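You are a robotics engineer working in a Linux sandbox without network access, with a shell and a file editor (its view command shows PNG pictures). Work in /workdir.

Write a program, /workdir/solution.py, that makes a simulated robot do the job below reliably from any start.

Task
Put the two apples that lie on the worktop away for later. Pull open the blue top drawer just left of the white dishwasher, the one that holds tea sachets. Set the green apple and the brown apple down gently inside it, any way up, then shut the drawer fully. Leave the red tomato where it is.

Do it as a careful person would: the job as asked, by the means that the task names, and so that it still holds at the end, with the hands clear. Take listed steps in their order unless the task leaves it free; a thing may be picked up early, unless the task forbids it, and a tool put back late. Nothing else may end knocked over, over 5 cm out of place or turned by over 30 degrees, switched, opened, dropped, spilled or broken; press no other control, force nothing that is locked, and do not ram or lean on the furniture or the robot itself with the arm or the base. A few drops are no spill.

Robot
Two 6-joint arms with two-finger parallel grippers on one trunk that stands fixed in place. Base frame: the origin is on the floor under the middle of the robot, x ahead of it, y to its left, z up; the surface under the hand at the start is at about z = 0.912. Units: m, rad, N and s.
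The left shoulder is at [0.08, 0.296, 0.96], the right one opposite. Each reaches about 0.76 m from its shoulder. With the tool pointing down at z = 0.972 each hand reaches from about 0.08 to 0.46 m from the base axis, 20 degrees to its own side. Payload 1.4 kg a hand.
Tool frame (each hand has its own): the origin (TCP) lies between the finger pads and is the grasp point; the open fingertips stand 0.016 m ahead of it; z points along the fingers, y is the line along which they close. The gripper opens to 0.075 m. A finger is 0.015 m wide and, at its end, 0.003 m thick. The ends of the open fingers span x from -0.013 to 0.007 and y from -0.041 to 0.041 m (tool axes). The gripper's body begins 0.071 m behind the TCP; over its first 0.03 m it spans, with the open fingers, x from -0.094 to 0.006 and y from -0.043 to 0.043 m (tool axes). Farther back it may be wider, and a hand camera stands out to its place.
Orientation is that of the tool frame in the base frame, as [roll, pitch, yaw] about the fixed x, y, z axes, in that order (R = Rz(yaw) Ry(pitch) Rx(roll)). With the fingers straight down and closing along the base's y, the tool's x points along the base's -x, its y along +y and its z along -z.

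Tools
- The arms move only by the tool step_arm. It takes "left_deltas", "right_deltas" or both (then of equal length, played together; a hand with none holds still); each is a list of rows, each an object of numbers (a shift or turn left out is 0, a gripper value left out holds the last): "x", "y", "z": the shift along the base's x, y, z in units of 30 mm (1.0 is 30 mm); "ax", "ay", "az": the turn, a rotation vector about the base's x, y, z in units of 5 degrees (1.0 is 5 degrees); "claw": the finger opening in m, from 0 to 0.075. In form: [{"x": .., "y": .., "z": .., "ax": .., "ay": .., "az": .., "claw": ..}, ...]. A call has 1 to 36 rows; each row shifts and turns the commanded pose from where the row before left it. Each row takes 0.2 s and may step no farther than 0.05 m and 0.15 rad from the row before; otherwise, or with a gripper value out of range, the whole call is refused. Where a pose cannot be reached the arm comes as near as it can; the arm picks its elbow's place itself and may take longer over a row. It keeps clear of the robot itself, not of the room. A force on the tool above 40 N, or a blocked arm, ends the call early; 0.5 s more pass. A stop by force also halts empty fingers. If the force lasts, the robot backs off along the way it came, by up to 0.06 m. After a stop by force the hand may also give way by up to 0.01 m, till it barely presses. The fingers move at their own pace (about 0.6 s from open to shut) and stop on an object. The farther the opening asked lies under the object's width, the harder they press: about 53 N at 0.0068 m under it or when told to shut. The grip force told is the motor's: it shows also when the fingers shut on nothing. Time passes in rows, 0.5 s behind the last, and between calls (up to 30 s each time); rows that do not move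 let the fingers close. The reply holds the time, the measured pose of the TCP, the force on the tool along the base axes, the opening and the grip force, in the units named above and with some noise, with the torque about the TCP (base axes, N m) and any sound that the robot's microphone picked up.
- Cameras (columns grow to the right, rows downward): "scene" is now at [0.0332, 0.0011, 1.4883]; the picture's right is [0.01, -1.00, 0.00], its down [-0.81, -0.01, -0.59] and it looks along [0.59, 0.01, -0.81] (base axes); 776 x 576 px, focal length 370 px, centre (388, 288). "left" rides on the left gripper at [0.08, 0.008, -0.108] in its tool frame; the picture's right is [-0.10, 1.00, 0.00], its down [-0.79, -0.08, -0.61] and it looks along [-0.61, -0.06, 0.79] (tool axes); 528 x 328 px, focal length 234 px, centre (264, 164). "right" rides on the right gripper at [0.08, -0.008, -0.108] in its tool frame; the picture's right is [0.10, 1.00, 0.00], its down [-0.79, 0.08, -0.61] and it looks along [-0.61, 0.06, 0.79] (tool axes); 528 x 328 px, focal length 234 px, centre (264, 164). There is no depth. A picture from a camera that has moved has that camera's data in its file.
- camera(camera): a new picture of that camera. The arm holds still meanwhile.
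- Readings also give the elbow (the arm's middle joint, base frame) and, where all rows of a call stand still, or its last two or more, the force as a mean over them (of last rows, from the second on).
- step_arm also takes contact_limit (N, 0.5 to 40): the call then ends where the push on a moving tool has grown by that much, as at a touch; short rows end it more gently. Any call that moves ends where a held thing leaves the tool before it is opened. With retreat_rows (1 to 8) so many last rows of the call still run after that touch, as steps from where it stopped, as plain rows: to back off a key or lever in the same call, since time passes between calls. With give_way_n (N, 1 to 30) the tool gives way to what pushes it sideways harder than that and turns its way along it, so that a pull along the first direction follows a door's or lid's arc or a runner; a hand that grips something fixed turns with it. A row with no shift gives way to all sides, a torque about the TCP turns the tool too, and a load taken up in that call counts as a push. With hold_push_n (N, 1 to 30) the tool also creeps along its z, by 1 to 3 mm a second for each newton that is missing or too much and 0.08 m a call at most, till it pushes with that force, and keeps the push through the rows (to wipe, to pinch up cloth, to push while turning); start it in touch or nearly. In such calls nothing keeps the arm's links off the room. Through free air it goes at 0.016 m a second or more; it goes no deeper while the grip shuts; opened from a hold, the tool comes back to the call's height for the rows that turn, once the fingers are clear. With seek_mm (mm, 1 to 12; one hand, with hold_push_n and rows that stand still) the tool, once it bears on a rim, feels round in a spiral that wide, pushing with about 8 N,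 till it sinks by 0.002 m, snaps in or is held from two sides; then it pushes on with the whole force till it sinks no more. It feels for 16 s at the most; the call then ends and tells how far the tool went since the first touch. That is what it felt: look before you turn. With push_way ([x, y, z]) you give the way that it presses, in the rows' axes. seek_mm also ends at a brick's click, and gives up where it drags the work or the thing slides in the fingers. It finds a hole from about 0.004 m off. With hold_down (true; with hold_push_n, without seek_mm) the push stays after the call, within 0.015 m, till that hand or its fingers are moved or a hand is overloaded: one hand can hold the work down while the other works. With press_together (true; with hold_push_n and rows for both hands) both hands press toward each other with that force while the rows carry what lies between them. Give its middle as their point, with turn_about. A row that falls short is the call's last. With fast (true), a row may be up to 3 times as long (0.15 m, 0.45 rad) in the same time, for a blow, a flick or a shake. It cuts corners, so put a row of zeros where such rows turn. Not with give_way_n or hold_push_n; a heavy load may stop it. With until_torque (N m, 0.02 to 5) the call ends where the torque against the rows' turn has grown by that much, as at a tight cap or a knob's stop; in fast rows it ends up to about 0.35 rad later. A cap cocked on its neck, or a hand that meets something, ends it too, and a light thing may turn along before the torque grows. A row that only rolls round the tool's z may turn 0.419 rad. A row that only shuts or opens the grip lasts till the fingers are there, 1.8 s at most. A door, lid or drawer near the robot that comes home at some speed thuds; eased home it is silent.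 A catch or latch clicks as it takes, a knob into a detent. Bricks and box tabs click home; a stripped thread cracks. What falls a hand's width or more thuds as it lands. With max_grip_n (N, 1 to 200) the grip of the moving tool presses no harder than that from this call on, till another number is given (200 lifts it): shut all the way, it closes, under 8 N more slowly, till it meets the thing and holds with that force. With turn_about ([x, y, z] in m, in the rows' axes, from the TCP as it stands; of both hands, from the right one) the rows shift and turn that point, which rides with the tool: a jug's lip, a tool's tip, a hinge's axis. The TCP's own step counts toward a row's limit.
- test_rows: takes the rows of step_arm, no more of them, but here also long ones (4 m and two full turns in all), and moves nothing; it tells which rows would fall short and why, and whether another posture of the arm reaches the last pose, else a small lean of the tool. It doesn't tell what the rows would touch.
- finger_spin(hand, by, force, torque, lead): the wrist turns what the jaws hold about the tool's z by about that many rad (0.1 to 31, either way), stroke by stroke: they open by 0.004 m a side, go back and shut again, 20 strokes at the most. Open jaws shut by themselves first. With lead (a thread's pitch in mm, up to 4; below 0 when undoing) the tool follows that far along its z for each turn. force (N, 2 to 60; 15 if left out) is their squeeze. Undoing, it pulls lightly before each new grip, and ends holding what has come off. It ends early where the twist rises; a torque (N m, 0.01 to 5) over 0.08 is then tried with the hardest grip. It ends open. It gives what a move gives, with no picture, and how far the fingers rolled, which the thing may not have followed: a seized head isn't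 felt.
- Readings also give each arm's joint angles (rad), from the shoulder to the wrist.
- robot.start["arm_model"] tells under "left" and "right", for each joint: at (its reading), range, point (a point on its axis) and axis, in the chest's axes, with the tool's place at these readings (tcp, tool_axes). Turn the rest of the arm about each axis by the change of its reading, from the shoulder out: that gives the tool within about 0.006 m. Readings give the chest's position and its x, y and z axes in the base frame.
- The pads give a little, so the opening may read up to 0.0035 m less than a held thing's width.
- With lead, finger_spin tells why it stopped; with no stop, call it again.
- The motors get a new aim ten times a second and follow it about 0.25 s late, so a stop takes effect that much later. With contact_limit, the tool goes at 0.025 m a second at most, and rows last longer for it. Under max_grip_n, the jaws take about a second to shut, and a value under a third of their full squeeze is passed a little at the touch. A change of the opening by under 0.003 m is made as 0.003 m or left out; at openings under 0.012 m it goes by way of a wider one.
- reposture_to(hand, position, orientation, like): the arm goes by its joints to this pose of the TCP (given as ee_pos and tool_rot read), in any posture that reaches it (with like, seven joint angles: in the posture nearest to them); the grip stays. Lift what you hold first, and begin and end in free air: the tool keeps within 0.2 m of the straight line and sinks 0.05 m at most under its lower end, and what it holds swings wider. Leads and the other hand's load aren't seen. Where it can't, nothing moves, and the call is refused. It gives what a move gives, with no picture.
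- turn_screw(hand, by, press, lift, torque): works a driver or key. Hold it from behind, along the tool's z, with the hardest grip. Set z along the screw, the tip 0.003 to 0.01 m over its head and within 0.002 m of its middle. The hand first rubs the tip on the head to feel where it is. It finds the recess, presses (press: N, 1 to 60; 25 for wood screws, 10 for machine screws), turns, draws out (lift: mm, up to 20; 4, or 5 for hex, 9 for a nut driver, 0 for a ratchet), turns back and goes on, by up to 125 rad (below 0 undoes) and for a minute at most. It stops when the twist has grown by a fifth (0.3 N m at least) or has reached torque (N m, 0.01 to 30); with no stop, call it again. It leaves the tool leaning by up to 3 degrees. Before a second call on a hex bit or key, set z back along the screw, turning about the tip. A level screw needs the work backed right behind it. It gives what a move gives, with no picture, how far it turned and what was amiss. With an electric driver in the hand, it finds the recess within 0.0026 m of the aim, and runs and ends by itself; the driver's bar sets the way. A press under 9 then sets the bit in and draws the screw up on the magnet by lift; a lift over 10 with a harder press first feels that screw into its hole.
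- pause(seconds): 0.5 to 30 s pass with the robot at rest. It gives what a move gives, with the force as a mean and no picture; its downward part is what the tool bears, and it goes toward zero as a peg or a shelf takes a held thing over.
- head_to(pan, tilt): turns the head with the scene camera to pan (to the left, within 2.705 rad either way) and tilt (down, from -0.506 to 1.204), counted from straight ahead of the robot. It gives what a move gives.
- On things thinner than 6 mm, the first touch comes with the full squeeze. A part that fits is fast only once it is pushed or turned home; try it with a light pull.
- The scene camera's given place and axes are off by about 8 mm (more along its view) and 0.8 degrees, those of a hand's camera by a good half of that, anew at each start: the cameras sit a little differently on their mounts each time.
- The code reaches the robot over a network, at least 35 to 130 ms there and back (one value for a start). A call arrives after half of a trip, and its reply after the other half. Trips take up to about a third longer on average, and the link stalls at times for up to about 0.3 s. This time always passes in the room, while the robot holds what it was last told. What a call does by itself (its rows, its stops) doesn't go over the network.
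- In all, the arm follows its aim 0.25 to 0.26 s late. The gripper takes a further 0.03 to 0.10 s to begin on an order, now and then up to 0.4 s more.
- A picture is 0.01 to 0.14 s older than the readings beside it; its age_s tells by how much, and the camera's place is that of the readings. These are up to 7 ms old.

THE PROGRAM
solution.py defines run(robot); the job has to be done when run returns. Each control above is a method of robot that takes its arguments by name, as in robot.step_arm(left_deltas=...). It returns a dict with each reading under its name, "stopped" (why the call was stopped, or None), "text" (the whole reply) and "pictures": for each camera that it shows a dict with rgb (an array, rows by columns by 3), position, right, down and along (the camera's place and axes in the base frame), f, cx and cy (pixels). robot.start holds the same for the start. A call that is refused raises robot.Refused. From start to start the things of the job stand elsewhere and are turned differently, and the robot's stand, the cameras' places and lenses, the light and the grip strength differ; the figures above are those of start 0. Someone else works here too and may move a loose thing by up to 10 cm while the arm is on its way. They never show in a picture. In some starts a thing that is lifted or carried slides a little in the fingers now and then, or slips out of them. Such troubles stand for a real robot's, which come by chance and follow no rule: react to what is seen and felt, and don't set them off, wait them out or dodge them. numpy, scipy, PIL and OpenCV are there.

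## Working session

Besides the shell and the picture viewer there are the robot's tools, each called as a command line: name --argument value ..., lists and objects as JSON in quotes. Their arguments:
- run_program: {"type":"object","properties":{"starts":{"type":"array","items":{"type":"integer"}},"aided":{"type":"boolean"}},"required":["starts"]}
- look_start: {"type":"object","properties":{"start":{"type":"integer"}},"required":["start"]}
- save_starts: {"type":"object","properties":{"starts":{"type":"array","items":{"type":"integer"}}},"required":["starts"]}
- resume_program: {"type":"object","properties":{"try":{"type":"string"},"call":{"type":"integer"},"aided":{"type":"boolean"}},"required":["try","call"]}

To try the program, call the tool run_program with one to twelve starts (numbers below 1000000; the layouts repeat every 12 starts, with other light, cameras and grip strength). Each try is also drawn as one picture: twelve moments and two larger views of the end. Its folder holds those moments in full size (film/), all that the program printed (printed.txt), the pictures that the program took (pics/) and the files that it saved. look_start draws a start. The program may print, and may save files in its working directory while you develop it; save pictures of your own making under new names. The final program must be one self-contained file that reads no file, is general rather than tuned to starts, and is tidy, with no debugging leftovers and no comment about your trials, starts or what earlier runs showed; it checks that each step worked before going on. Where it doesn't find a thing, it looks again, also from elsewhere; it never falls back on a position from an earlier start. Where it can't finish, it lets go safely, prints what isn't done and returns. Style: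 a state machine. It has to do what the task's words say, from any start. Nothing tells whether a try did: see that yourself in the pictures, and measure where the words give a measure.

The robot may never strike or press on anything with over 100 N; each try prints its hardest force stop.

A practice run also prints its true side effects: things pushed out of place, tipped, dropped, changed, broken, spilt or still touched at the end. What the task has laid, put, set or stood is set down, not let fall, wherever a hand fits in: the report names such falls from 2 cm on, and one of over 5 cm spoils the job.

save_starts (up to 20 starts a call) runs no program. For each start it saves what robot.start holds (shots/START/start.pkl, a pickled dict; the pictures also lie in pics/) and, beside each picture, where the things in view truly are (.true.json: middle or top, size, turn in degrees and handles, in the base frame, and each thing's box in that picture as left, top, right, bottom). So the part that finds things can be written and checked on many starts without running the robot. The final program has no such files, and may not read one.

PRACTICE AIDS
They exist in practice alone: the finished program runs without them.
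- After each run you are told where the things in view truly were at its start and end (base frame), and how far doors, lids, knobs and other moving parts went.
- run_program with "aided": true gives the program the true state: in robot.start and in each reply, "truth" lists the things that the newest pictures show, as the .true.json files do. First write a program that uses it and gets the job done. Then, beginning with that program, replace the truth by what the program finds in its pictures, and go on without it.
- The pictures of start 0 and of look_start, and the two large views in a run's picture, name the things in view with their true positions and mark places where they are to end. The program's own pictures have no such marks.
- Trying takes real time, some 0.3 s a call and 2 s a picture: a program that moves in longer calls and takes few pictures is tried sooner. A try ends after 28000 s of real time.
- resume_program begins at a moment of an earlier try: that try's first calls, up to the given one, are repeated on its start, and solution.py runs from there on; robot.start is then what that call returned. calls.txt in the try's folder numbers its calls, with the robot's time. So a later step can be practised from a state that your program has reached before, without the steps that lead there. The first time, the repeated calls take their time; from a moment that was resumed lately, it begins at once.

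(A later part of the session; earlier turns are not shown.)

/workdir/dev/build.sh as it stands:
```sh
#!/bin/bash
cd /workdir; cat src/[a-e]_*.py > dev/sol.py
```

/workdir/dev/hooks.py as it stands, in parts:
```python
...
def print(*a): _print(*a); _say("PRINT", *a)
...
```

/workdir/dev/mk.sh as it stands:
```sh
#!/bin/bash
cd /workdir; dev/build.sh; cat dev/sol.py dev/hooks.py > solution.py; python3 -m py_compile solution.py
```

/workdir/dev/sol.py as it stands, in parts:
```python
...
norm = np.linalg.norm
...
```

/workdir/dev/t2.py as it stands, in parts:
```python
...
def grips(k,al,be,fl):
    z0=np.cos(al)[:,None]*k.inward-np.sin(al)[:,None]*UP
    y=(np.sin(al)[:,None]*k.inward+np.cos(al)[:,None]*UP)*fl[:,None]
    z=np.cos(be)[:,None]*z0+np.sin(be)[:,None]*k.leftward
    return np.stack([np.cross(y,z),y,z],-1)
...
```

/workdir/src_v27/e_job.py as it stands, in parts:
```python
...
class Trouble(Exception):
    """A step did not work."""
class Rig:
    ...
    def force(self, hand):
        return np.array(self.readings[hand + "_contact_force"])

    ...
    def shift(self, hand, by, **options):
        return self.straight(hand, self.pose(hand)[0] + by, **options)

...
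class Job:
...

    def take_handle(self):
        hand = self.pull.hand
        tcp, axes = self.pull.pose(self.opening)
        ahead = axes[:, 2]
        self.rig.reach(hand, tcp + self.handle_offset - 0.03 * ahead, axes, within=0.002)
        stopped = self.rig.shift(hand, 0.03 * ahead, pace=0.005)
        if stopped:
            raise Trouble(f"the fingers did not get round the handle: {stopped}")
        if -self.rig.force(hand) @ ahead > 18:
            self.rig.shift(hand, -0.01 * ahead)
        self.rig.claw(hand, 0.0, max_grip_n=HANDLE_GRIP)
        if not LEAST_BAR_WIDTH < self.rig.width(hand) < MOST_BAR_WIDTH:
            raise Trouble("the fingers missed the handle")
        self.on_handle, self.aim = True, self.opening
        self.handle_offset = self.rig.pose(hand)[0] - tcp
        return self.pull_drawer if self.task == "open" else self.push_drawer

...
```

```bash
cd /workdir && for s in 1200 1202 1209; do echo == $s; grep -n -E "Pull|front_seen|calibrate left|take_handle|face_handle|sight_handle|PRINT" runs/028_start$s/log.txt | cut -c1-200 | head -34; done
```

```text
== 1200
7:    Pull left 0.28 -1.0 [ 0.0008 -0.024   0.7807] [40. 40. 35. 40.] 2.9s
8:    Pull right 0.11 -1.0 [ 0.0005 -0.018   0.7816] [20. 25. 40. 40.] 0.5s
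18:12 travel<face_handle<find_handle t22 l 14 at [-0.0527 -0.0749  0.8385] cmd [ 240.9   34.8 -259. ] got [ 245.1   36.7 -249.6] F [1. 0. 4.] w 0.0284 0.0   
19:13 face_handle<find_handle t23 l 1 at [-0.057  -0.0754  0.8313] cmd [-4.2 -2.  -9.4] got [-4.2 -0.6 -7.2] F [ 2. -0.  1.] w 0.0284 0.1   
20:14 sight_handle<find_handle camera left [('toaste', [0.212, 0.0, 0.771]), ('greeni', [0.118, -0.25, 0.94]), ('russet', [0.143, -0.359, 0.94])]
22:    front_seen ((([-3.3, -1.8,  7.9]), ([0.8, 0.6, 2.9])), (0.84)) 1.2s
23:    calibrate left [ 5.  7. -2.] -> [3. 2. 0.] [-0.4  1.3 -0.1  0.  -0.5 -2.1] [-2.  0. -2.] 0.005
24:    Pull left 0.28 -1.0 [ 0.0008 -0.024   0.7807] [40. 40. 35. 40.] 2.8s
26:15 travel<face_handle<find_handle t29 l 1 at [-0.0581 -0.0796  0.8233] cmd [ 5.6  5.  -4.1] got [  1.9  -0.1 -10.2] F [-6. -1.  2.] w 0.0284 0.1   
27:16 face_handle<find_handle t29 l 1 at [-0.054  -0.0756  0.8294] cmd [3.7 5.1 6.1] got [4.1 4.1 6. ] F [-4. -0.  1.] w 0.0284 0.0   
29:17 travel<face_handle<find_handle t32 l 10 at [-0.0211 -0.0391  0.8022] cmd [ 34.1  32.6 -28.9] got [ 32.7  36.6 -27.2] F [-7. -1.  3.] w 0.0284 0.0   
30:18 face_handle<find_handle t33 l 1 at [-0.0166 -0.0415  0.8046] cmd [ 1.3 -3.9 -1.7] got [ 4.6 -2.3  2.4] F [ 4.  2. -1.] w 0.0284 0.1   
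31:19 face_handle<find_handle t34 l 1 at [-0.0195 -0.0428  0.8004] cmd [-3.3 -1.6 -4.1] got [-2.9 -1.3 -4.2] F [-3. -1.  2.] w 0.0284 0.0   
32:20 sight_handle<find_handle camera left [('toaste', [0.212, 0.0, 0.771]), ('greeni', [0.118, -0.25, 0.94]), ('russet', [0.143, -0.359, 0.94])]
34:    front_seen ((([ 2.4, -3.4, -2.1]), ([1.1, 1.3, 1.3])), (0.79)) 1.2s
35:    calibrate left [ 2. -3.  3.] -> [ 1. -2.  2.] [-0.3  1.4 -0.1  0.2 -0.4 -2.7] [-2.  0. -2.] 0.005
36:21 take_handle t36 l 1 at [-0.0178 -0.0416  0.794 ] cmd [ 5.   0.3 -2.8] got [ 2.1 -0.2 -5.4] F [-6. -1.  1.] w 0.0284 0.0   
37:22 take_handle t37 l 1 at [-0.015  -0.0416  0.7962] cmd [2.9 0.5 2.6] got [2.8 0.1 2.3] F [-4. -1.  3.] w 0.0284 0.0   
38:23 take_handle t39 l 7 at [ 0.0015 -0.0309  0.7834] cmd [ 18.9  17.3 -15.8] got [ 16.5  10.8 -12.8] F [-17.  -6.   6.] w 0.0281 0.0   
39:24 take_handle t40 l 1 at [ 0.0017 -0.0299  0.7811] cmd [0. 0. 0.] got [ 0.2  0.9 -2.3] F [-15.  -5.   6.] w 0.0092 52.8 {'max_grip_n': 200}  
69:PRINT pick: the green apple is not where it was
231:PRINT done: both apples are in the shut drawer
== 1202
7:    Pull left 0.28 1.0 [ 0.0008 -0.024   0.7807] [30. 30. 30. 35.] 2.4s
8:    Pull right 0.0 1.0 [ 0.0008 -0.024   0.7807] [ 20.  20. -35. -35.] 0.3s
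18:12 travel<face_handle<find_handle t23 l 19 at [-0.0704 -0.0693  0.8224] cmd [386.7  83.5 -58.8] got [384.5  84.2 -56.9] F [-7. -0.  4.] w 0.0284 0.1   
19:13 face_handle<find_handle t24 l 1 at [-0.0664 -0.0693  0.8221] cmd [ 2.2 -0.8 -1.9] got [ 4.  -0.  -0.3] F [-4. -0.  2.] w 0.0284 0.1   
20:14 sight_handle<find_handle camera left [('toaste', [0.213, -0.0, 0.771]), ('greeni', [0.076, -0.232, 0.94]), ('russet', [0.142, -0.367, 0.94])]
22:    front_seen ((([-6.6,  4.6, 11.3]), ([ 0.1, -1.7,  1.9])), (0.79)) 1.1s
23:    calibrate left [14. -0. -3.] -> [4. 1. 0.] [-0.   1.5  0.  -0.6  1.8 -2.6] [-3.  1. -2.] 0.005
24:    Pull left 0.28 1.0 [ 0.0008 -0.024   0.7807] [30. 30. 30. 35.] 2.1s
26:15 travel<face_handle<find_handle t29 l 1 at [-0.0626 -0.0718  0.8239] cmd [ 9.9  2.  -2.7] got [11.2 -0.7  0.2] F [-6. -0.  1.] w 0.0284 0.0   
27:16 face_handle<find_handle t30 l 1 at [-0.0641 -0.0702  0.8195] cmd [-1.4  2.7 -2.9] got [-1.5  1.5 -4.4] F [-4. -1.  1.] w 0.0284 0.1   
29:17 travel<face_handle<find_handle t32 l 10 at [-0.024  -0.0391  0.7978] cmd [ 41.6  28.6 -22. ] got [ 40.4  31.  -21.5] F [-9. -3.  4.] w 0.0284 0.1   
30:18 face_handle<find_handle t33 l 1 at [-0.0222 -0.0401  0.7987] cmd [ 1.3 -2.5 -0.5] got [ 1.8 -1.   1. ] F [1. 1. 1.] w 0.0284 0.1   
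31:19 sight_handle<find_handle camera left [('toaste', [0.213, -0.0, 0.771]), ('greeni', [0.076, -0.232, 0.94]), ('russet', [0.142, -0.367, 0.94])]
33:    front_seen ((([-2.2,  1.6,  2.3]), ([-0.4, -0.3,  0.4])), (0.73)) 0.9s
34:    calibrate left [ 3. -1. -0.] -> [ 2. -0. -0.] [ 0.1  1.5  0.  -0.8  1.7 -2.8] [-3.  2. -2.] 0.005
35:20 take_handle t36 l 1 at [-0.0178 -0.0386  0.7912] cmd [ 6.3  1.8 -6.5] got [ 5.9  1.1 -7.4] F [-9. -3.  3.] w 0.0284 0.1   
36:21 take_handle t37 l 6 at [-0.0014 -0.0322  0.7856] cmd [ 22.7  14.9 -12.8] got [16.4  6.3 -5.5] F [-0.  0.  0.] w 0.0284 0.0  stopped in row 6 (left hand): the force on the tool passed its limit a
37:PRINT take_handle: the fingers did not get round the handle: stopped in row 6 (left hand): the force on the tool passed its limit at 40 N (the readings are from after the stop); the commanded pose 
47:27 travel<face_handle<find_handle t49 l 16 at [-0.0677 -0.0763  0.8233] cmd [ 183.8  140.2 -137. ] got [ 181.7  134.3 -134.1] F [-9. -3.  3.] w 0.0284 0.0   
48:28 face_handle<find_handle t50 l 1 at [-0.0646 -0.0696  0.8225] cmd [ 2.1  5.9 -2.9] got [ 3.1  6.8 -0.8] F [-3. -2.  3.] w 0.0284 0.0   
49:29 sight_handle<find_handle camera left [('toaste', [0.213, -0.0, 0.771]), ('greeni', [0.076, -0.232, 0.94]), ('russet', [0.142, -0.367, 0.94])]
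51:    front_seen ((([0.4, 0.3, 3.1]), ([-0.1,  0. , -0. ])), (0.78)) 1.3s
52:    calibrate left [ 2.  2. -1.] -> [ 2.  2. -0.] [ 0.1  1.5 -0.  -0.9  1.6 -3.3] [-3.  2. -2.] 0.005
53:    Pull left 0.28 -1.0 [ 0.0008 -0.024   0.7807] [30. 30. 35. 40.] 2.2s
55:30 travel<face_handle<find_handle t62 l 29 at [-0.0615 -0.0742  0.8086] cmd [-1.1 -6.3 -8.2] got [ -1.1  -5.3 -17.8] F [ 3.  1. -0.] w 0.0284 0.1   
56:31 face_handle<find_handle t63 l 1 at [-0.0634 -0.0752  0.8142] cmd [-0.  -1.   9.6] got [-1.9 -0.9  5.5] F [ 5.  2. -3.] w 0.0284 0.0   
57:32 face_handle<find_handle t64 l 1 at [-0.0624 -0.0746  0.8178] cmd [ 1.9 -0.   4.1] got [1.  0.6 3.6] F [ 6.  2. -4.] w 0.0284 0.1   
59:33 travel<face_handle<find_handle t66 l 10 at [-0.023  -0.0401  0.8096] cmd [ 40.2  30.8 -21.7] got [39.7 34.5 -8. ] F [-9. -4.  3.] w 0.0284 0.1   
60:34 face_handle<find_handle t67 l 1 at [-0.0216 -0.0449  0.7959] cmd [  0.5  -3.7 -13.7] got [  1.5  -4.9 -13.6] F [-10.  -3.   4.] w 0.0284 0.1   
61:35 sight_handle<find_handle camera left [('toaste', [0.213, -0.0, 0.771]), ('greeni', [0.076, -0.232, 0.94]), ('russet', [0.142, -0.367, 0.94])]
63:    front_seen ((([-4. , -4.3, -3.7]), ([ 1.1, -0.4, -0.6])), (0.78)) 1.3s
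64:    calibrate left [-2.  1.  6.] -> [-0.  0.  3.] [-0.2  1.5 -0.  -0.4  2.  -2.8] [-2.  1. -2.] 0.005
65:36 take_handle t70 l 1 at [-0.0162 -0.0416  0.799 ] cmd [1.3 6.7 2.2] got [3.4 4.2 6.1] F [-5. -2.  2.] w 0.0284 0.1   
66:37 take_handle t71 l 1 at [-0.016  -0.0403  0.7966] cmd [-2.1  2.4 -3.9] got [ 0.1  1.3 -2.4] F [-6. -2.  3.] w 0.0284 0.1   
== 1209
7:    Pull left 0.28 -1.0 [ 0.0008 -0.024   0.7807] [40. 40. 35. 40.] 3.0s
8:    Pull right 0.1 -1.0 [ 0.0005 -0.018   0.7816] [20. 25. 40. 40.] 0.5s
18:12 travel<face_handle<find_handle t24 l 14 at [-0.0533 -0.0753  0.842 ] cmd [ 238.3   36.4 -257.5] got [ 241.8   38.  -244.6] F [1. 1. 3.] w 0.0284 0.1   
19:13 face_handle<find_handle t25 l 1 at [-0.0574 -0.0766  0.8281] cmd [ -3.5  -1.6 -12.9] got [ -4.   -1.5 -14. ] F [ 1. -0.  2.] w 0.0284 0.1   
20:14 sight_handle<find_handle camera left [('toaste', [0.213, 0.0, 0.771]), ('greeni', [0.151, -0.233, 0.94]), ('russet', [0.16, -0.52, 0.94])]
22:    front_seen ((([ -2.9, -13. ,   1.4]), ([ 3.9,  2.1, -1.3])), (0.86)) 1.2s
23:    calibrate left [ 8.  3. 10.] -> [4. 3. 0.] [-0.3  1.4  0.   1.8  0.6  0.6] [-3.  1. -2.] 0.005
24:    Pull left 0.28 -1.0 [ 0.0008 -0.024   0.7807] [40. 40. 35. 40.] 3.1s
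26:15 travel<face_handle<find_handle t31 l 1 at [-0.0569 -0.0772  0.8234] cmd [7.2 3.2 9.7] got [ 3.  -0.1  3.4] F [-5. -2.  2.] w 0.0284 0.1   
27:16 face_handle<find_handle t32 l 1 at [-0.0523 -0.0732  0.8298] cmd [4.2 3.3 6.3] got [4.5 4.2 6.6] F [-4. -2.  1.] w 0.0284 0.2   
29:17 travel<face_handle<find_handle t34 l 10 at [-0.019  -0.0387  0.8023] cmd [ 34.2  31.  -29.1] got [ 33.2  34.9 -27.3] F [-7. -1.  3.] w 0.0284 0.0   
30:18 face_handle<find_handle t35 l 1 at [-0.0177 -0.0429  0.8009] cmd [ 1.1 -3.9 -1.8] got [ 1.4 -4.2 -1.4] F [-5. -2.  2.] w 0.0284 0.0   
31:19 sight_handle<find_handle camera left [('toaste', [0.213, 0.0, 0.771]), ('greeni', [0.151, -0.233, 0.94]), ('russet', [0.16, -0.52, 0.94])]
33:    front_seen ((([-0.6, -2.4, -1.3]), ([ 1.6,  1.4, -0.1])), (0.76)) 1.3s
34:    calibrate left [ 0. -0.  3.] -> [ 0. -0.  1.] [-0.4  1.5  0.   2.1  1.1  0.6] [-4.  0. -2.] 0.005
35:20 take_handle t38 l 1 at [-0.0154 -0.0419  0.7962] cmd [ 1.6  3.3 -3.2] got [ 2.   1.  -3.3] F [-5. -1.  2.] w 0.0284 0.1   
36:21 take_handle t39 l 1 at [-0.015  -0.041   0.7967] cmd [-0.4  2.3  0.1] got [0.4 0.9 0.5] F [-5. -2.  3.] w 0.0284 0.1   
37:22 take_handle t41 l 7 at [ 0.0001 -0.025   0.7847] cmd [ 18.8  17.4 -15.6] got [ 15.3  16.3 -12. ] F [-12.  -5.   6.] w 0.0284 0.1   
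38:23 take_handle t42 l 1 at [ 0.0006 -0.0237  0.7802] cmd [0. 0. 0.] got [ 0.6  1.3 -4.5] F [-8. -4.  4.] w 0.0088 52.2 {'max_grip_n': 200}  
204:PRINT done: both apples are in the shut drawer
```

```bash
cd /workdir && grep -h -A1 "take_handle" runs/02[4568]_*/log.txt | grep -E "take_handle.* l [67] " | cut -c1-150; sed -n 1,200p runs/027_start1209/calls.txt | awk '{printf "%s | ", $0} NR%6==0{print ""}' | cut -c1-260
```

```text
25 take_handle t45 l 6 at [ 0.0015 -0.0233  0.7771] cmd [ 16.7  15.3 -19.9] got [ 12.6  15.1 -21.2] F [-8. -2.  3.] w 0.0283 0.1   
22 take_handle t35 l 7 at [0.0006 0.0123 0.7851] cmd [ 17.2  -5.5 -23.9] got [ 14.7  -5.7 -25.4] F [-3. -3.  1.] w 0.0281 0.2   
142 take_handle t190 l 6 at [-0.231   0.019   0.7941] cmd [  7.5  -5.2 -28.5] got [  6.8   1.4 -20.5] F [-3. -3.  5.] w 0.0277 0.0   
24 take_handle t46 l 6 at [ 0.0015 -0.0229  0.7827] cmd [ 21.3  17.3 -12.1] got [ 20.8  14.3 -10.3] F [-12.  -5.   5.] w 0.0281 0.0   
153 take_handle t214 l 7 at [-0.2797 -0.0242  0.7796] cmd [ 19.8  19.5 -11.3] got [20.4 19.7 -9.6] F [-0. -3.  5.] w 0.0268 0.1   
23 take_handle t42 l 7 at [-0.0019 -0.028   0.7821] cmd [ 22.6  14.8 -12.8] got [ 14.9  11.3 -10.3] F [-26.  -9.  10.] w 0.0276 0.1   
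21 take_handle t36 l 6 at [ 0.0001 -0.0292  0.7879] cmd [ 18.8  17.2 -15.8] got [16.4 13.1 -9.8] F [-11.  -4.   5.] w 0.0274 0.1   
24 take_handle t39 l 6 at [ 0.0006 -0.0196  0.784 ] cmd [ 18.9  17.2 -15.8] got [ 17.1  17.9 -11.9] F [-14.  -6.   5.] w 0.0279 0.1   
22 take_handle t39 l 6 at [-0.0006 -0.0269  0.7836] cmd [ 18.8  17.3 -15.8] got [ 14.4  14.2 -10.4] F [-14.  -4.   8.] w 0.0275 0.1   
23 take_handle t38 l 6 at [ 0.0014 -0.0292  0.7783] cmd [ 18.9  17.2 -15.8] got [ 15.9  12.1 -19.2] F [-14.  -6.   6.] w 0.0281 0.1   
123 take_handle t200 l 7 at [-0.2791 -0.0278  0.7806] cmd [ 17.6  19.3 -14.7] got [ 15.9  19.2 -13. ] F [-1. -1.  3.] w 0.0283 0.0   
24 take_handle t38 l 7 at [-0.0006  0.0077  0.7849] cmd [ 17.   -5.1 -24.2] got [ 14.2  -7.4 -23. ] F [-3. -2.  1.] w 0.0285 0.1   
162 take_handle t240 l 7 at [-0.2314  0.0087  0.7845] cmd [  7.3  -4.9 -28.7] got [  5.7  -5.8 -29.8] F [-1.  0.  2.] w 0.027 0.0   
23 take_handle t38 l 7 at [ 0.001  -0.0225  0.7862] cmd [ 18.9  17.2 -15.8] got [15.4 16.3 -9.3] F [-14.  -5.   5.] w 0.0283 0.2   
23 take_handle t37 l 6 at [ 0.0004 -0.0243  0.7835] cmd [ 18.8  17.4 -15.7] got [ 15.2  15.6 -13.9] F [-15.  -6.   7.] w 0.0281 0.1   
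28 take_handle t46 l 7 at [-0.0016 -0.0268  0.783 ] cmd [ 18.8  17.4 -15.7] got [ 14.2  15.9 -14.4] F [-16.  -6.   7.] w 0.0282 0.0   
30 take_handle t44 l 7 at [0.0008 0.0144 0.7845] cmd [ 17.1  -5.1 -24.2] got [ 11.6  -7.2 -22.6] F [-5. -3.  5.] w 0.0277 0.0   
198 take_handle t266 l 7 at [-0.2327  0.0144  0.7875] cmd [  7.3  -4.8 -28.7] got [  7.3  -4.5 -28.1] F [-2.  0.  3.] w 0.0284 0.1   
23 take_handle t39 l 7 at [ 0.0015 -0.0309  0.7834] cmd [ 18.9  17.3 -15.8] got [ 16.5  10.8 -12.8] F [-17.  -6.   6.] w 0.0281 0.0   
21 take_handle t37 l 6 at [-0.0014 -0.0322  0.7856] cmd [ 22.7  14.9 -12.8] got [16.4  6.3 -5.5] F [-0.  0.  0.] w 0.0284 0.0  stopped in row 6 (left 
39 take_handle t73 l 6 at [ 0.0031 -0.0211  0.783 ] cmd [ 21.4  17.3 -12.1] got [ 20.6  17.9 -11.9] F [-6. -3.  2.] w 0.0283 0.1   
172 take_handle t255 l 6 at [-0.2785 -0.0203  0.7804] cmd [ 19.8  19.5 -11.3] got [20.4 20.  -8.1] F [-1. -2.  3.] w 0.0271 0.1   
22 take_handle t41 l 7 at [ 0.0001 -0.025   0.7847] cmd [ 18.8  17.4 -15.6] got [ 15.3  16.3 -12. ] F [-12.  -5.   6.] w 0.0284 0.1   
1 2.4 s head_to | 2 2.5 s camera | 3 4.1 s head_to | 4 4.2 s camera | 5 5.8 s head_to | 6 5.9 s camera | 
7 11.7 s head_to | 8 13.8 s step_arm | 9 17.1 s step_arm | 10 17.2 s camera | 11 19.0 s step_arm | 12 22.6 s step_arm | 
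13 23.5 s step_arm | 14 23.6 s camera | 15 29.1 s step_arm | 16 29.9 s step_arm | 17 32.7 s step_arm | 18 33.5 s step_arm | 
19 34.4 s step_arm | 20 34.7 s camera | 21 37.1 s step_arm | 22 38.0 s step_arm | 23 39.9 s step_arm | 24 40.9 s step_arm | 
25 42.6 s step_arm | 26 44.2 s step_arm | 27 45.9 s step_arm | 28 47.5 s step_arm | 29 49.2 s step_arm | 30 49.4 s camera | 
31 50.3 s step_arm | 32 51.1 s step_arm | 33 52.0 s step_arm | 34 52.8 s step_arm | 35 53.8 s step_arm | 36 54.6 s step_arm | 
37 54.9 s camera | 38 60.2 s step_arm | 39 63.7 s step_arm | 40 64.6 s step_arm | 41 64.7 s camera | 42 65.9 s step_arm | 
43 67.8 s step_arm | 44 71.2 s step_arm | 45 71.4 s camera | 46 76.4 s step_arm | 47 79.8 s step_arm | 48 80.6 s step_arm | 
49 80.7 s camera | 50 81.3 s camera | 51 83.3 s step_arm | 52 83.4 s camera | 53 85.0 s step_arm | 54 85.9 s step_arm | 
55 87.1 s step_arm | 56 88.0 s step_arm | 57 88.1 s camera | 58 89.8 s step_arm | 59 90.9 s step_arm | 60 91.7 s step_arm | 
61 93.0 s step_arm | 62 94.4 s step_arm | 63 95.8 s step_arm | 64 95.9 s camera | 65 96.5 s camera | 66 103.6 s step_arm | 
67 104.6 s step_arm | 68 104.8 s camera | 69 108.1 s step_arm | 70 109.0 s step_arm | 71 110.0 s step_arm | 72 110.9 s step_arm | 
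73 111.7 s step_arm | 74 112.6 s step_arm | 75 113.4 s step_arm | 76 114.4 s step_arm | 77 115.2 s step_arm | 78 116.1 s step_arm | 
79 117.0 s step_arm | 80 118.2 s step_arm | 81 119.2 s step_arm | 82 121.3 s step_arm | 83 123.3 s step_arm | 84 130.2 s step_arm | 
85 130.3 s camera | 86 135.7 s step_arm | 87 138.0 s step_arm | 88 138.8 s step_arm | 89 139.0 s camera | 90 139.5 s camera | 
91 141.7 s step_arm | 92 141.9 s camera | 93 143.3 s step_arm | 94 143.4 s camera | 95 145.2 s step_arm | 96 146.7 s step_arm | 
97 148.1 s step_arm | 98 149.1 s step_arm | 99 149.3 s camera | 100 149.8 s camera | 101 159.4 s step_arm | 102 160.3 s step_arm | 
103 161.5 s step_arm | 104 161.6 s camera | 105 165.2 s step_arm | 106 166.4 s step_arm | 107 167.4 s step_arm | 108 168.3 s step_arm | 
109 169.2 s step_arm | 110 170.0 s step_arm | 111 170.9 s step_arm | 112 171.7 s step_arm | 113 172.6 s step_arm | 114 173.6 s step_arm | 
115 174.7 s step_arm | 116 176.6 s step_arm | 117 178.8 s step_arm | 118 186.6 s step_arm | 119 186.7 s camera | 120 188.9 s step_arm | 
121 190.6 s step_arm | 122 192.2 s step_arm | 123 193.9 s step_arm | 124 195.0 s step_arm | 125 196.3 s step_arm | 126 197.4 s step_arm | 
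127 198.2 s step_arm | 128 199.1 s step_arm | 129 199.9 s step_arm | 130 200.8 s step_arm | 131 201.6 s step_arm | 132 202.5 s step_arm | 
133 203.3 s step_arm | 134 204.2 s step_arm | 135 205.3 s step_arm | 136 207.2 s step_arm | 137 211.3 s step_arm | 138 211.4 s camera | 
```

```bash
cd /workdir && cat > dev/forces.py <<'EOF'
import re,glob,sys,numpy as np
rows=[]
for f in sorted(glob.glob(f'/workdir/runs/{sys.argv[1]}_*/log.txt')):
    for L in open(f):
        m=re.match(r'(\d+) (\S+) t\d+ ([lr]) .* F \[(.*?)\]',L)
        if m:
            F=np.array(m[4].split(),float);rows.append((np.linalg.norm(F),f.split('/')[-2],m[2],L.strip()[:150]))
by={}
for r in rows: by.setdefault(r[2],[]).append(r)
for k,v in by.items():
    v.sort(reverse=True)
    if v[0][0]>float(sys.argv[2]):
        print(k,len(v),[round(x[0]) for x in v[:8]])
        print('     ',v[0][1],v[0][3])
EOF
python3 dev/forces.py '02[4568]' 19; grep -E "set_down" runs/028_start1209/log.txt | cut -c1-150
```

```text
take_handle 96 [29, 22, 19, 19, 18, 18, 17, 17]
      024_start6 23 take_handle t42 l 7 at [-0.0019 -0.028   0.7821] cmd [ 22.6  14.8 -12.8] got [ 14.9  11.3 -10.3] F [-26.  -9.  10.] w 0.0276 0.1
slide<push_drawer 233 [31, 31, 30, 26, 26, 26, 26, 26]
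      024_start6 122 slide<push_drawer t176 l 1 at [-0.0043 -0.0282  0.7849] cmd [ 4. -0.  0.] got [-0.2 -0.4  0. ] F [-28.  -8.  11.] w 0.0122 56.3
57 sight_held_apple<set_down camera right [('toaste', [-0.066, 0.0, 0.771]), ('greeni', [-0.056, -0.075, 0.936])]
58 set_down t91 r 12 at [-0.0537 -0.0496  0.8133] cmd [   4.3   24.  -132.7] got [   3.2   23.8 -124.6] F [-1. -3.  2.] w 0.0632 29.7   
59 set_down t92 r 1 at [-0.0538 -0.05    0.8048] cmd [ 1.   0.3 -8.1] got [-0.1 -0.4 -8.5] F [ 1.  6. -3.] w 0.0632 29.0   
60 set_down t93 r 3 at [-0.0528 -0.049   0.7911] cmd [  0.3   2.3 -11.8] got [  0.8   1.1 -13.7] F [ 1.  2. -1.] w 0.0632 29.1   
61 lower<set_down t94 r 1 at [-0.0533 -0.0474  0.7876] cmd [-0.1  0.  -5. ] got [-0.5  1.6 -3.5] F [ -3. -17.   0.] w 0.0632 28.9   
62 lower<set_down t95 r 1 at [-0.0532 -0.0485  0.7814] cmd [-0.1  0.  -5. ] got [ 0.  -1.1 -6.2] F [-1. -6.  1.] w 0.0632 29.2   
63 lower<set_down t96 r 1 at [-0.0528 -0.047   0.7809] cmd [-0.1  0.  -5. ] got [ 0.4  1.6 -0.5] F [ -2. -10.   0.] w 0.0632 28.8   
64 lower<set_down t96 r 1 at [-0.0513 -0.0437  0.7812] cmd [-0.1  0.  -5. ] got [1.6 3.3 0.3] F [0. 2. 1.] w 0.0632 28.3   
65 lower<set_down t97 r 1 at [-0.052  -0.0423  0.7807] cmd [-0.1  0.  -5. ] got [-0.7  1.4 -0.5] F [-2. -8.  2.] w 0.0632 29.5   
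66 release<set_down t98 r 1 at [-0.0517 -0.042   0.7814] cmd [ 0.1 -0.   8. ] got [0.3 0.3 0.7] F [-0. -3.  0.] w 0.0632 28.4   
67 release<set_down t99 r 1 at [-0.0517 -0.0402  0.7837] cmd [0. 0. 0.] got [-0.   1.8  2.3] F [-0. -7.  1.] w 0.0752 0.0   
68 set_down t100 r 2 at [-0.0506 -0.0427  0.7855] cmd [ 0.2 -0.  15. ] got [ 1.1 -2.5  1.8] F [ 3. 13. -2.] w 0.0752 0.0   
69 set_down t102 r 6 at [-0.0542 -0.0512  0.8435] cmd [-2.8 -8.6 57.1] got [-3.  -8.5 57.9] F [-1. -8. -1.] w 0.0752 0.0   
70 set_down t104 r 7 at [-0.0565 -0.0723  0.936 ] cmd [ -2.6 -23.5  95.3] got [ -1.3 -21.2  92.5] F [-1. -6. -4.] w 0.0752 0.1   
93 sight_held_apple<set_down camera right [('toaste', [-0.066, 0.0, 0.771]), ('greeni', [-0.049, -0.044, 0.779]), ('russet', [-0.138, -0.078, 0.943])]
94 set_down t148 r 12 at [-0.1515 -0.0536  0.7984] cmd [  -8.1   24.2 -135.8] got [  -8.2   19.2 -141.8] F [ -2. -14.   0.] w 0.0632 30.3   
95 set_down t149 r 1 at [-0.1512 -0.0493  0.8016] cmd [0.1 4.9 6. ] got [0.4 4.3 3.2] F [ -1. -11.  -0.] w 0.0632 30.0   
96 set_down t150 r 2 at [-0.1516 -0.0468  0.7946] cmd [ -0.6   2.3 -11.8] got [-0.4  2.5 -7. ] F [-1. -5. -0.] w 0.0632 30.0   
97 lower<set_down t151 r 1 at [-0.1512 -0.0449  0.7904] cmd [-0.1  0.  -5. ] got [ 0.4  1.9 -4.2] F [ 0.  5. -0.] w 0.0632 30.1   
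98 lower<set_down t152 r 1 at [-0.1519 -0.0443  0.7874] cmd [-0.1  0.  -5. ] got [-0.8  0.6 -3. ] F [-0. -1. -0.] w 0.0632 30.4   
99 lower<set_down t153 r 1 at [-0.1519 -0.044   0.7815] cmd [-0.1  0.  -5. ] got [-0.   0.3 -5.9] F [-0.  0.  1.] w 0.0632 30.7   
100 lower<set_down t154 r 1 at [-0.1517 -0.0437  0.7775] cmd [-0.1  0.  -5. ] got [ 0.1  0.4 -4. ] F [-0. -6.  0.] w 0.0632 30.1   
101 lower<set_down t155 r 1 at [-0.1516 -0.0415  0.7774] cmd [-0.1  0.  -5. ] got [ 0.1  2.1 -0.1] F [ 0. -4.  3.] w 0.0632 30.0   
102 lower<set_down t156 r 1 at [-0.1514 -0.0394  0.7773] cmd [-0.1  0.  -5. ] got [ 0.2  2.2 -0.1] F [-1. -6.  4.] w 0.0632 29.9   
103 lower<set_down t156 r 1 at [-0.1515 -0.037   0.7775] cmd [-0.1  0.  -5. ] got [-0.1  2.3  0.2] F [ 0. -4.  4.] w 0.0632 29.6   
104 release<set_down t157 r 1 at [-0.1514 -0.0368  0.7782] cmd [ 0.1 -0.   8. ] got [0.1 0.2 0.7] F [ 0. -6.  2.] w 0.0632 30.2   
105 release<set_down t158 r 1 at [-0.1516 -0.0368  0.7781] cmd [0. 0. 0.] got [-0.1 -0.  -0.1] F [ 0. -3.  0.] w 0.0752 0.2   
106 set_down t159 r 2 at [-0.1511 -0.0394  0.7778] cmd [ 0.2 -0.  15. ] got [ 0.4 -2.5 -0.3] F [ 0. -4. -2.] w 0.0752 0.0   
107 set_down t161 r 6 at [-0.1509 -0.0498  0.8313] cmd [ 2.6 -8.8 59.2] got [  0.9 -10.6  53.5] F [ 0.  0. -3.] w 0.0752 0.0   
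108 set_down t164 r 8 at [-0.1475 -0.0701  0.9407] cmd [  5.9 -24.4 106.4] got [  4.7 -20.6 109.2] F [-1. -5. -2.] w 0.0752 0.0   
```

```bash
cd /workdir && cat > solution.py <<'EOF'
def run(robot):
    s = robot.start
    print(s.get("stopped"), s["right_ee_pos"], s["right_contact_force"], s["right_joint angles"], s["right_width"])
EOF
```

```text
(no output)
```

resume_program --try "027_start1209" --call 81

```text
start 1209: the program ran to its end; ended at 119 s after 0 calls; force stops 0; side effects: toaster drawer is still touched; picture: runs/029_start1209/film.png
truly, at the start (base frame, m): toaster drawer middle [0.811, -0.109, 0.771], slid to 0.0 (shut 0.0, open 0.34); greening apple middle [0.603, -0.23, 0.94], turned 130.0 degrees; russet apple middle [0.406, -0.439, 0.94], turned 7.0 degrees; dishwasher start button middle [0.229, -0.413, 0.806], slid to -0.0 (shut 0.0, open 0.002); dishwasher cancel button middle [0.275, -0.367, 0.806], slid to -0.0 (shut 0.0, open 0.002); dishwasher quick button middle [0.332, -0.31, 0.806], slid to -0.0 (shut 0.0, open 0.002); dishwasher normal button middle [0.36, -0.282, 0.806], slid to -0.0 (shut 0.0, open 0.002); dishwasher heavy button middle [0.388, -0.254, 0.806], slid to -0.0 (shut 0.0, open 0.002); plum tomato middle [0.61, -0.512, 0.932], turned -134.0 degrees
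truly, at the end (base frame, m): toaster drawer middle [0.616, 0.086, 0.771], slid to 0.276 (shut 0.0, open 0.34); greening apple middle [0.599, 0.045, 0.779], turned -167.0 degrees; russet apple middle [0.406, -0.439, 0.94], turned 7.0 degrees; tea sachet middle [0.601, 0.001, 0.749], turned -138.0 degrees; tea sachet middle [0.543, 0.056, 0.749], turned -131.0 degrees; tea sachet middle [0.596, 0.108, 0.749], turned -132.0 degrees; tea sachet middle [0.538, 0.165, 0.749], turned -135.0 degrees; tea sachet middle [0.487, 0.114, 0.749], turned -132.0 degrees; tea sachet middle [0.703, 0.1, 0.749], turned -132.0 degrees; tea sachet middle [0.646, 0.158, 0.749], turned -137.0 degrees; tea sachet middle [0.587, 0.217, 0.749], turned -134.0 degrees; small pull-out board middle [0.845, -0.143, 0.858], slid to 0.0 (shut 0.0, open 0.3); toaster cupboard door middle [0.686, 0.016, 0.409], turned to 0.0 degrees (shut 0.0, open 90.0); pull-out pantry middle [0.52, 0.597, 0.806], slid to 0.0 (shut 0.0, open 0.5); browning dial middle [0.8, -0.279, 0.954], turned to 90.0 degrees (shut 0.0, open 180.0); microwave drawer middle [1.035, 0.116, 0.77], slid to 0.0 (shut 0.0, open 0.32)
truly, parts that move: toaster drawer slides from 0 (shut) to 340 (open) mm: 0 at the start, 0 to 276.2 on the way, 276 at the end; dishwasher start button slides from 0 (shut) to 2 (open) mm: -0 at the start, -0 to -0 on the way, -0 at the end; dishwasher cancel button slides from 0 (shut) to 2 (open) mm: -0 at the start, -0 to -0 on the way, -0 at the end; dishwasher quick button slides from 0 (shut) to 2 (open) mm: -0 at the start, -0 to -0 on the way, -0 at the end; dishwasher normal button slides from 0 (shut) to 2 (open) mm: -0 at the start, -0 to -0 on the way, -0 at the end; dishwasher heavy button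 slides from 0 (shut) to 2 (open) mm: -0 at the start, -0 to -0 on the way, -0 at the end; small pull-out board slides from 0 (shut) to 300 (open) mm: 0 at the start, 0 to 0 on the way, 0 at the end; browning dial turns from 0 (shut) to 180 (open) degrees: 90 at the start, 90 to 90 on the way, 90 at the end
None [0.5982, 0.0461, 0.7775] [2.3, 1.6, -1.7] [0.588, 1.227, 0.0, 0.836, 0.356, 1.576, -0.236] 0.0748
```

```bash
cd /workdir && cat solution.py && ls dev/final_v27.py src_v27 && ls runs/027_start1209/film
```

```text
def run(robot):
    s = robot.start
    print(s.get("stopped"), s["right_ee_pos"], s["right_contact_force"], s["right_joint angles"], s["right_width"])
dev/final_v27.py

src_v27:
a_geom.py
b_vision.py
c_things.py
d_plan.py
e_job.py
00_0s.png
01_12s.png
02_29s.png
03_46s.png
04_60s.png
05_76s.png
06_96s.png
07_116s.png
08_138s.png
09_150s.png
10_187s.png
11_212s.png
```

resume_program --try "027_start1209" --call 107

```text
start 1209: the program ran to its end; ended at 167 s after 0 calls; force stops 0; side effects: russet apple a1 is still touched; toaster drawer is still touched; picture: runs/030_start1209/film.png
truly, at the start (base frame, m): toaster drawer middle [0.811, -0.109, 0.771], slid to 0.0 (shut 0.0, open 0.34); greening apple middle [0.603, -0.23, 0.94], turned 130.0 degrees; russet apple middle [0.406, -0.439, 0.94], turned 7.0 degrees; dishwasher start button middle [0.229, -0.413, 0.806], slid to -0.0 (shut 0.0, open 0.002); dishwasher cancel button middle [0.275, -0.367, 0.806], slid to -0.0 (shut 0.0, open 0.002); dishwasher quick button middle [0.332, -0.31, 0.806], slid to -0.0 (shut 0.0, open 0.002); dishwasher normal button middle [0.36, -0.282, 0.806], slid to -0.0 (shut 0.0, open 0.002); dishwasher heavy button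 middle [0.388, -0.254, 0.806], slid to -0.0 (shut 0.0, open 0.002); plum tomato middle [0.61, -0.512, 0.932], turned -134.0 degrees
truly, at the end (base frame, m): toaster drawer middle [0.616, 0.086, 0.771], slid to 0.2759 (shut 0.0, open 0.34); russet apple middle [0.522, 0.106, 0.79], turned 131.0 degrees; tea sachet middle [0.487, 0.114, 0.749], turned -132.0 degrees; tea sachet middle [0.543, 0.056, 0.749], turned -131.0 degrees; tea sachet middle [0.538, 0.165, 0.749], turned -135.0 degrees; tea sachet middle [0.587, 0.217, 0.749], turned -134.0 degrees; pull-out pantry middle [0.52, 0.597, 0.806], slid to 0.0 (shut 0.0, open 0.5); small pull-out board middle [0.845, -0.143, 0.858], slid to 0.0 (shut 0.0, open 0.3); toaster cupboard door middle [0.686, 0.016, 0.409], turned to 0.0 degrees (shut 0.0, open 90.0)
truly, parts that move: toaster drawer slides from 0 (shut) to 340 (open) mm: 0 at the start, 0 to 276 on the way, 275.9 at the end; dishwasher start button slides from 0 (shut) to 2 (open) mm: -0 at the start, -0 to -0 on the way, -0 at the end; dishwasher cancel button slides from 0 (shut) to 2 (open) mm: -0 at the start, -0 to -0 on the way, -0 at the end; dishwasher quick button slides from 0 (shut) to 2 (open) mm: -0 at the start, -0 to -0 on the way, -0 at the end; dishwasher normal button slides from 0 (shut) to 2 (open) mm: -0 at the start, -0 to -0 on the way, -0 at the end; dishwasher heavy button slides from 0 (shut) to 2 (open) mm: -0 at the start, -0 to -0 on the way, -0 at the end; small pull-out board slides from 0 (shut) to 300 (open) mm: 0 at the start, 0 to 0 on the way, 0 at the end; toaster cupboard door turns from 0 (shut) to 90 (open) degrees: 0 at the start, 0 to 0 on the way, 0 at the end
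None [0.5244, 0.1161, 0.7917] [-6.3, -5.3, 1.2] [0.672, 1.183, 0.0, 0.852, 0.438, 1.354, 0.019] 0.0632
```

```bash
cd /workdir && python3 - <<'EOF'
def sub(f,a,b):
    s=open(f).read(); assert s.count(a)==1,(f,a,s.count(a)); open(f,'w').write(s.replace(a,b))
sub('src/e_job.py','''    def take_handle(self):
        hand = self.pull.hand
''','''    def take_handle(self):
        """Feels forward till the fingers are round the bar or touch the drawer's front, and grips."""
        hand = self.pull.hand
''')
sub('src/e_job.py','''        stopped = self.rig.shift(hand, 0.03 * ahead, pace=0.005)
        if stopped:
            raise Trouble(f"the fingers did not get round the handle: {stopped}")
        if -self.rig.force(hand) @ ahead > 18:
            self.rig.shift(hand, -0.01 * ahead)
''','''        pushes = []
        for step in (0.018, 0.003, 0.003, 0.003, 0.003):
            stopped = self.rig.shift(hand, step * ahead, pace=0.005)
            if stopped:
                raise Trouble(f"the fingers did not get round the handle: {stopped}")
            pushes.append(-self.rig.force(hand) @ ahead)
            if pushes[-1] > max(pushes[0] + 6, 12):
                break
''')
EOF
dev/mk.sh && wc -l solution.py && cd /tmp && python3 -c "import runpy; runpy.run_path('/workdir/solution.py')" && echo ok
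```

```text
1735 solution.py
ok
```

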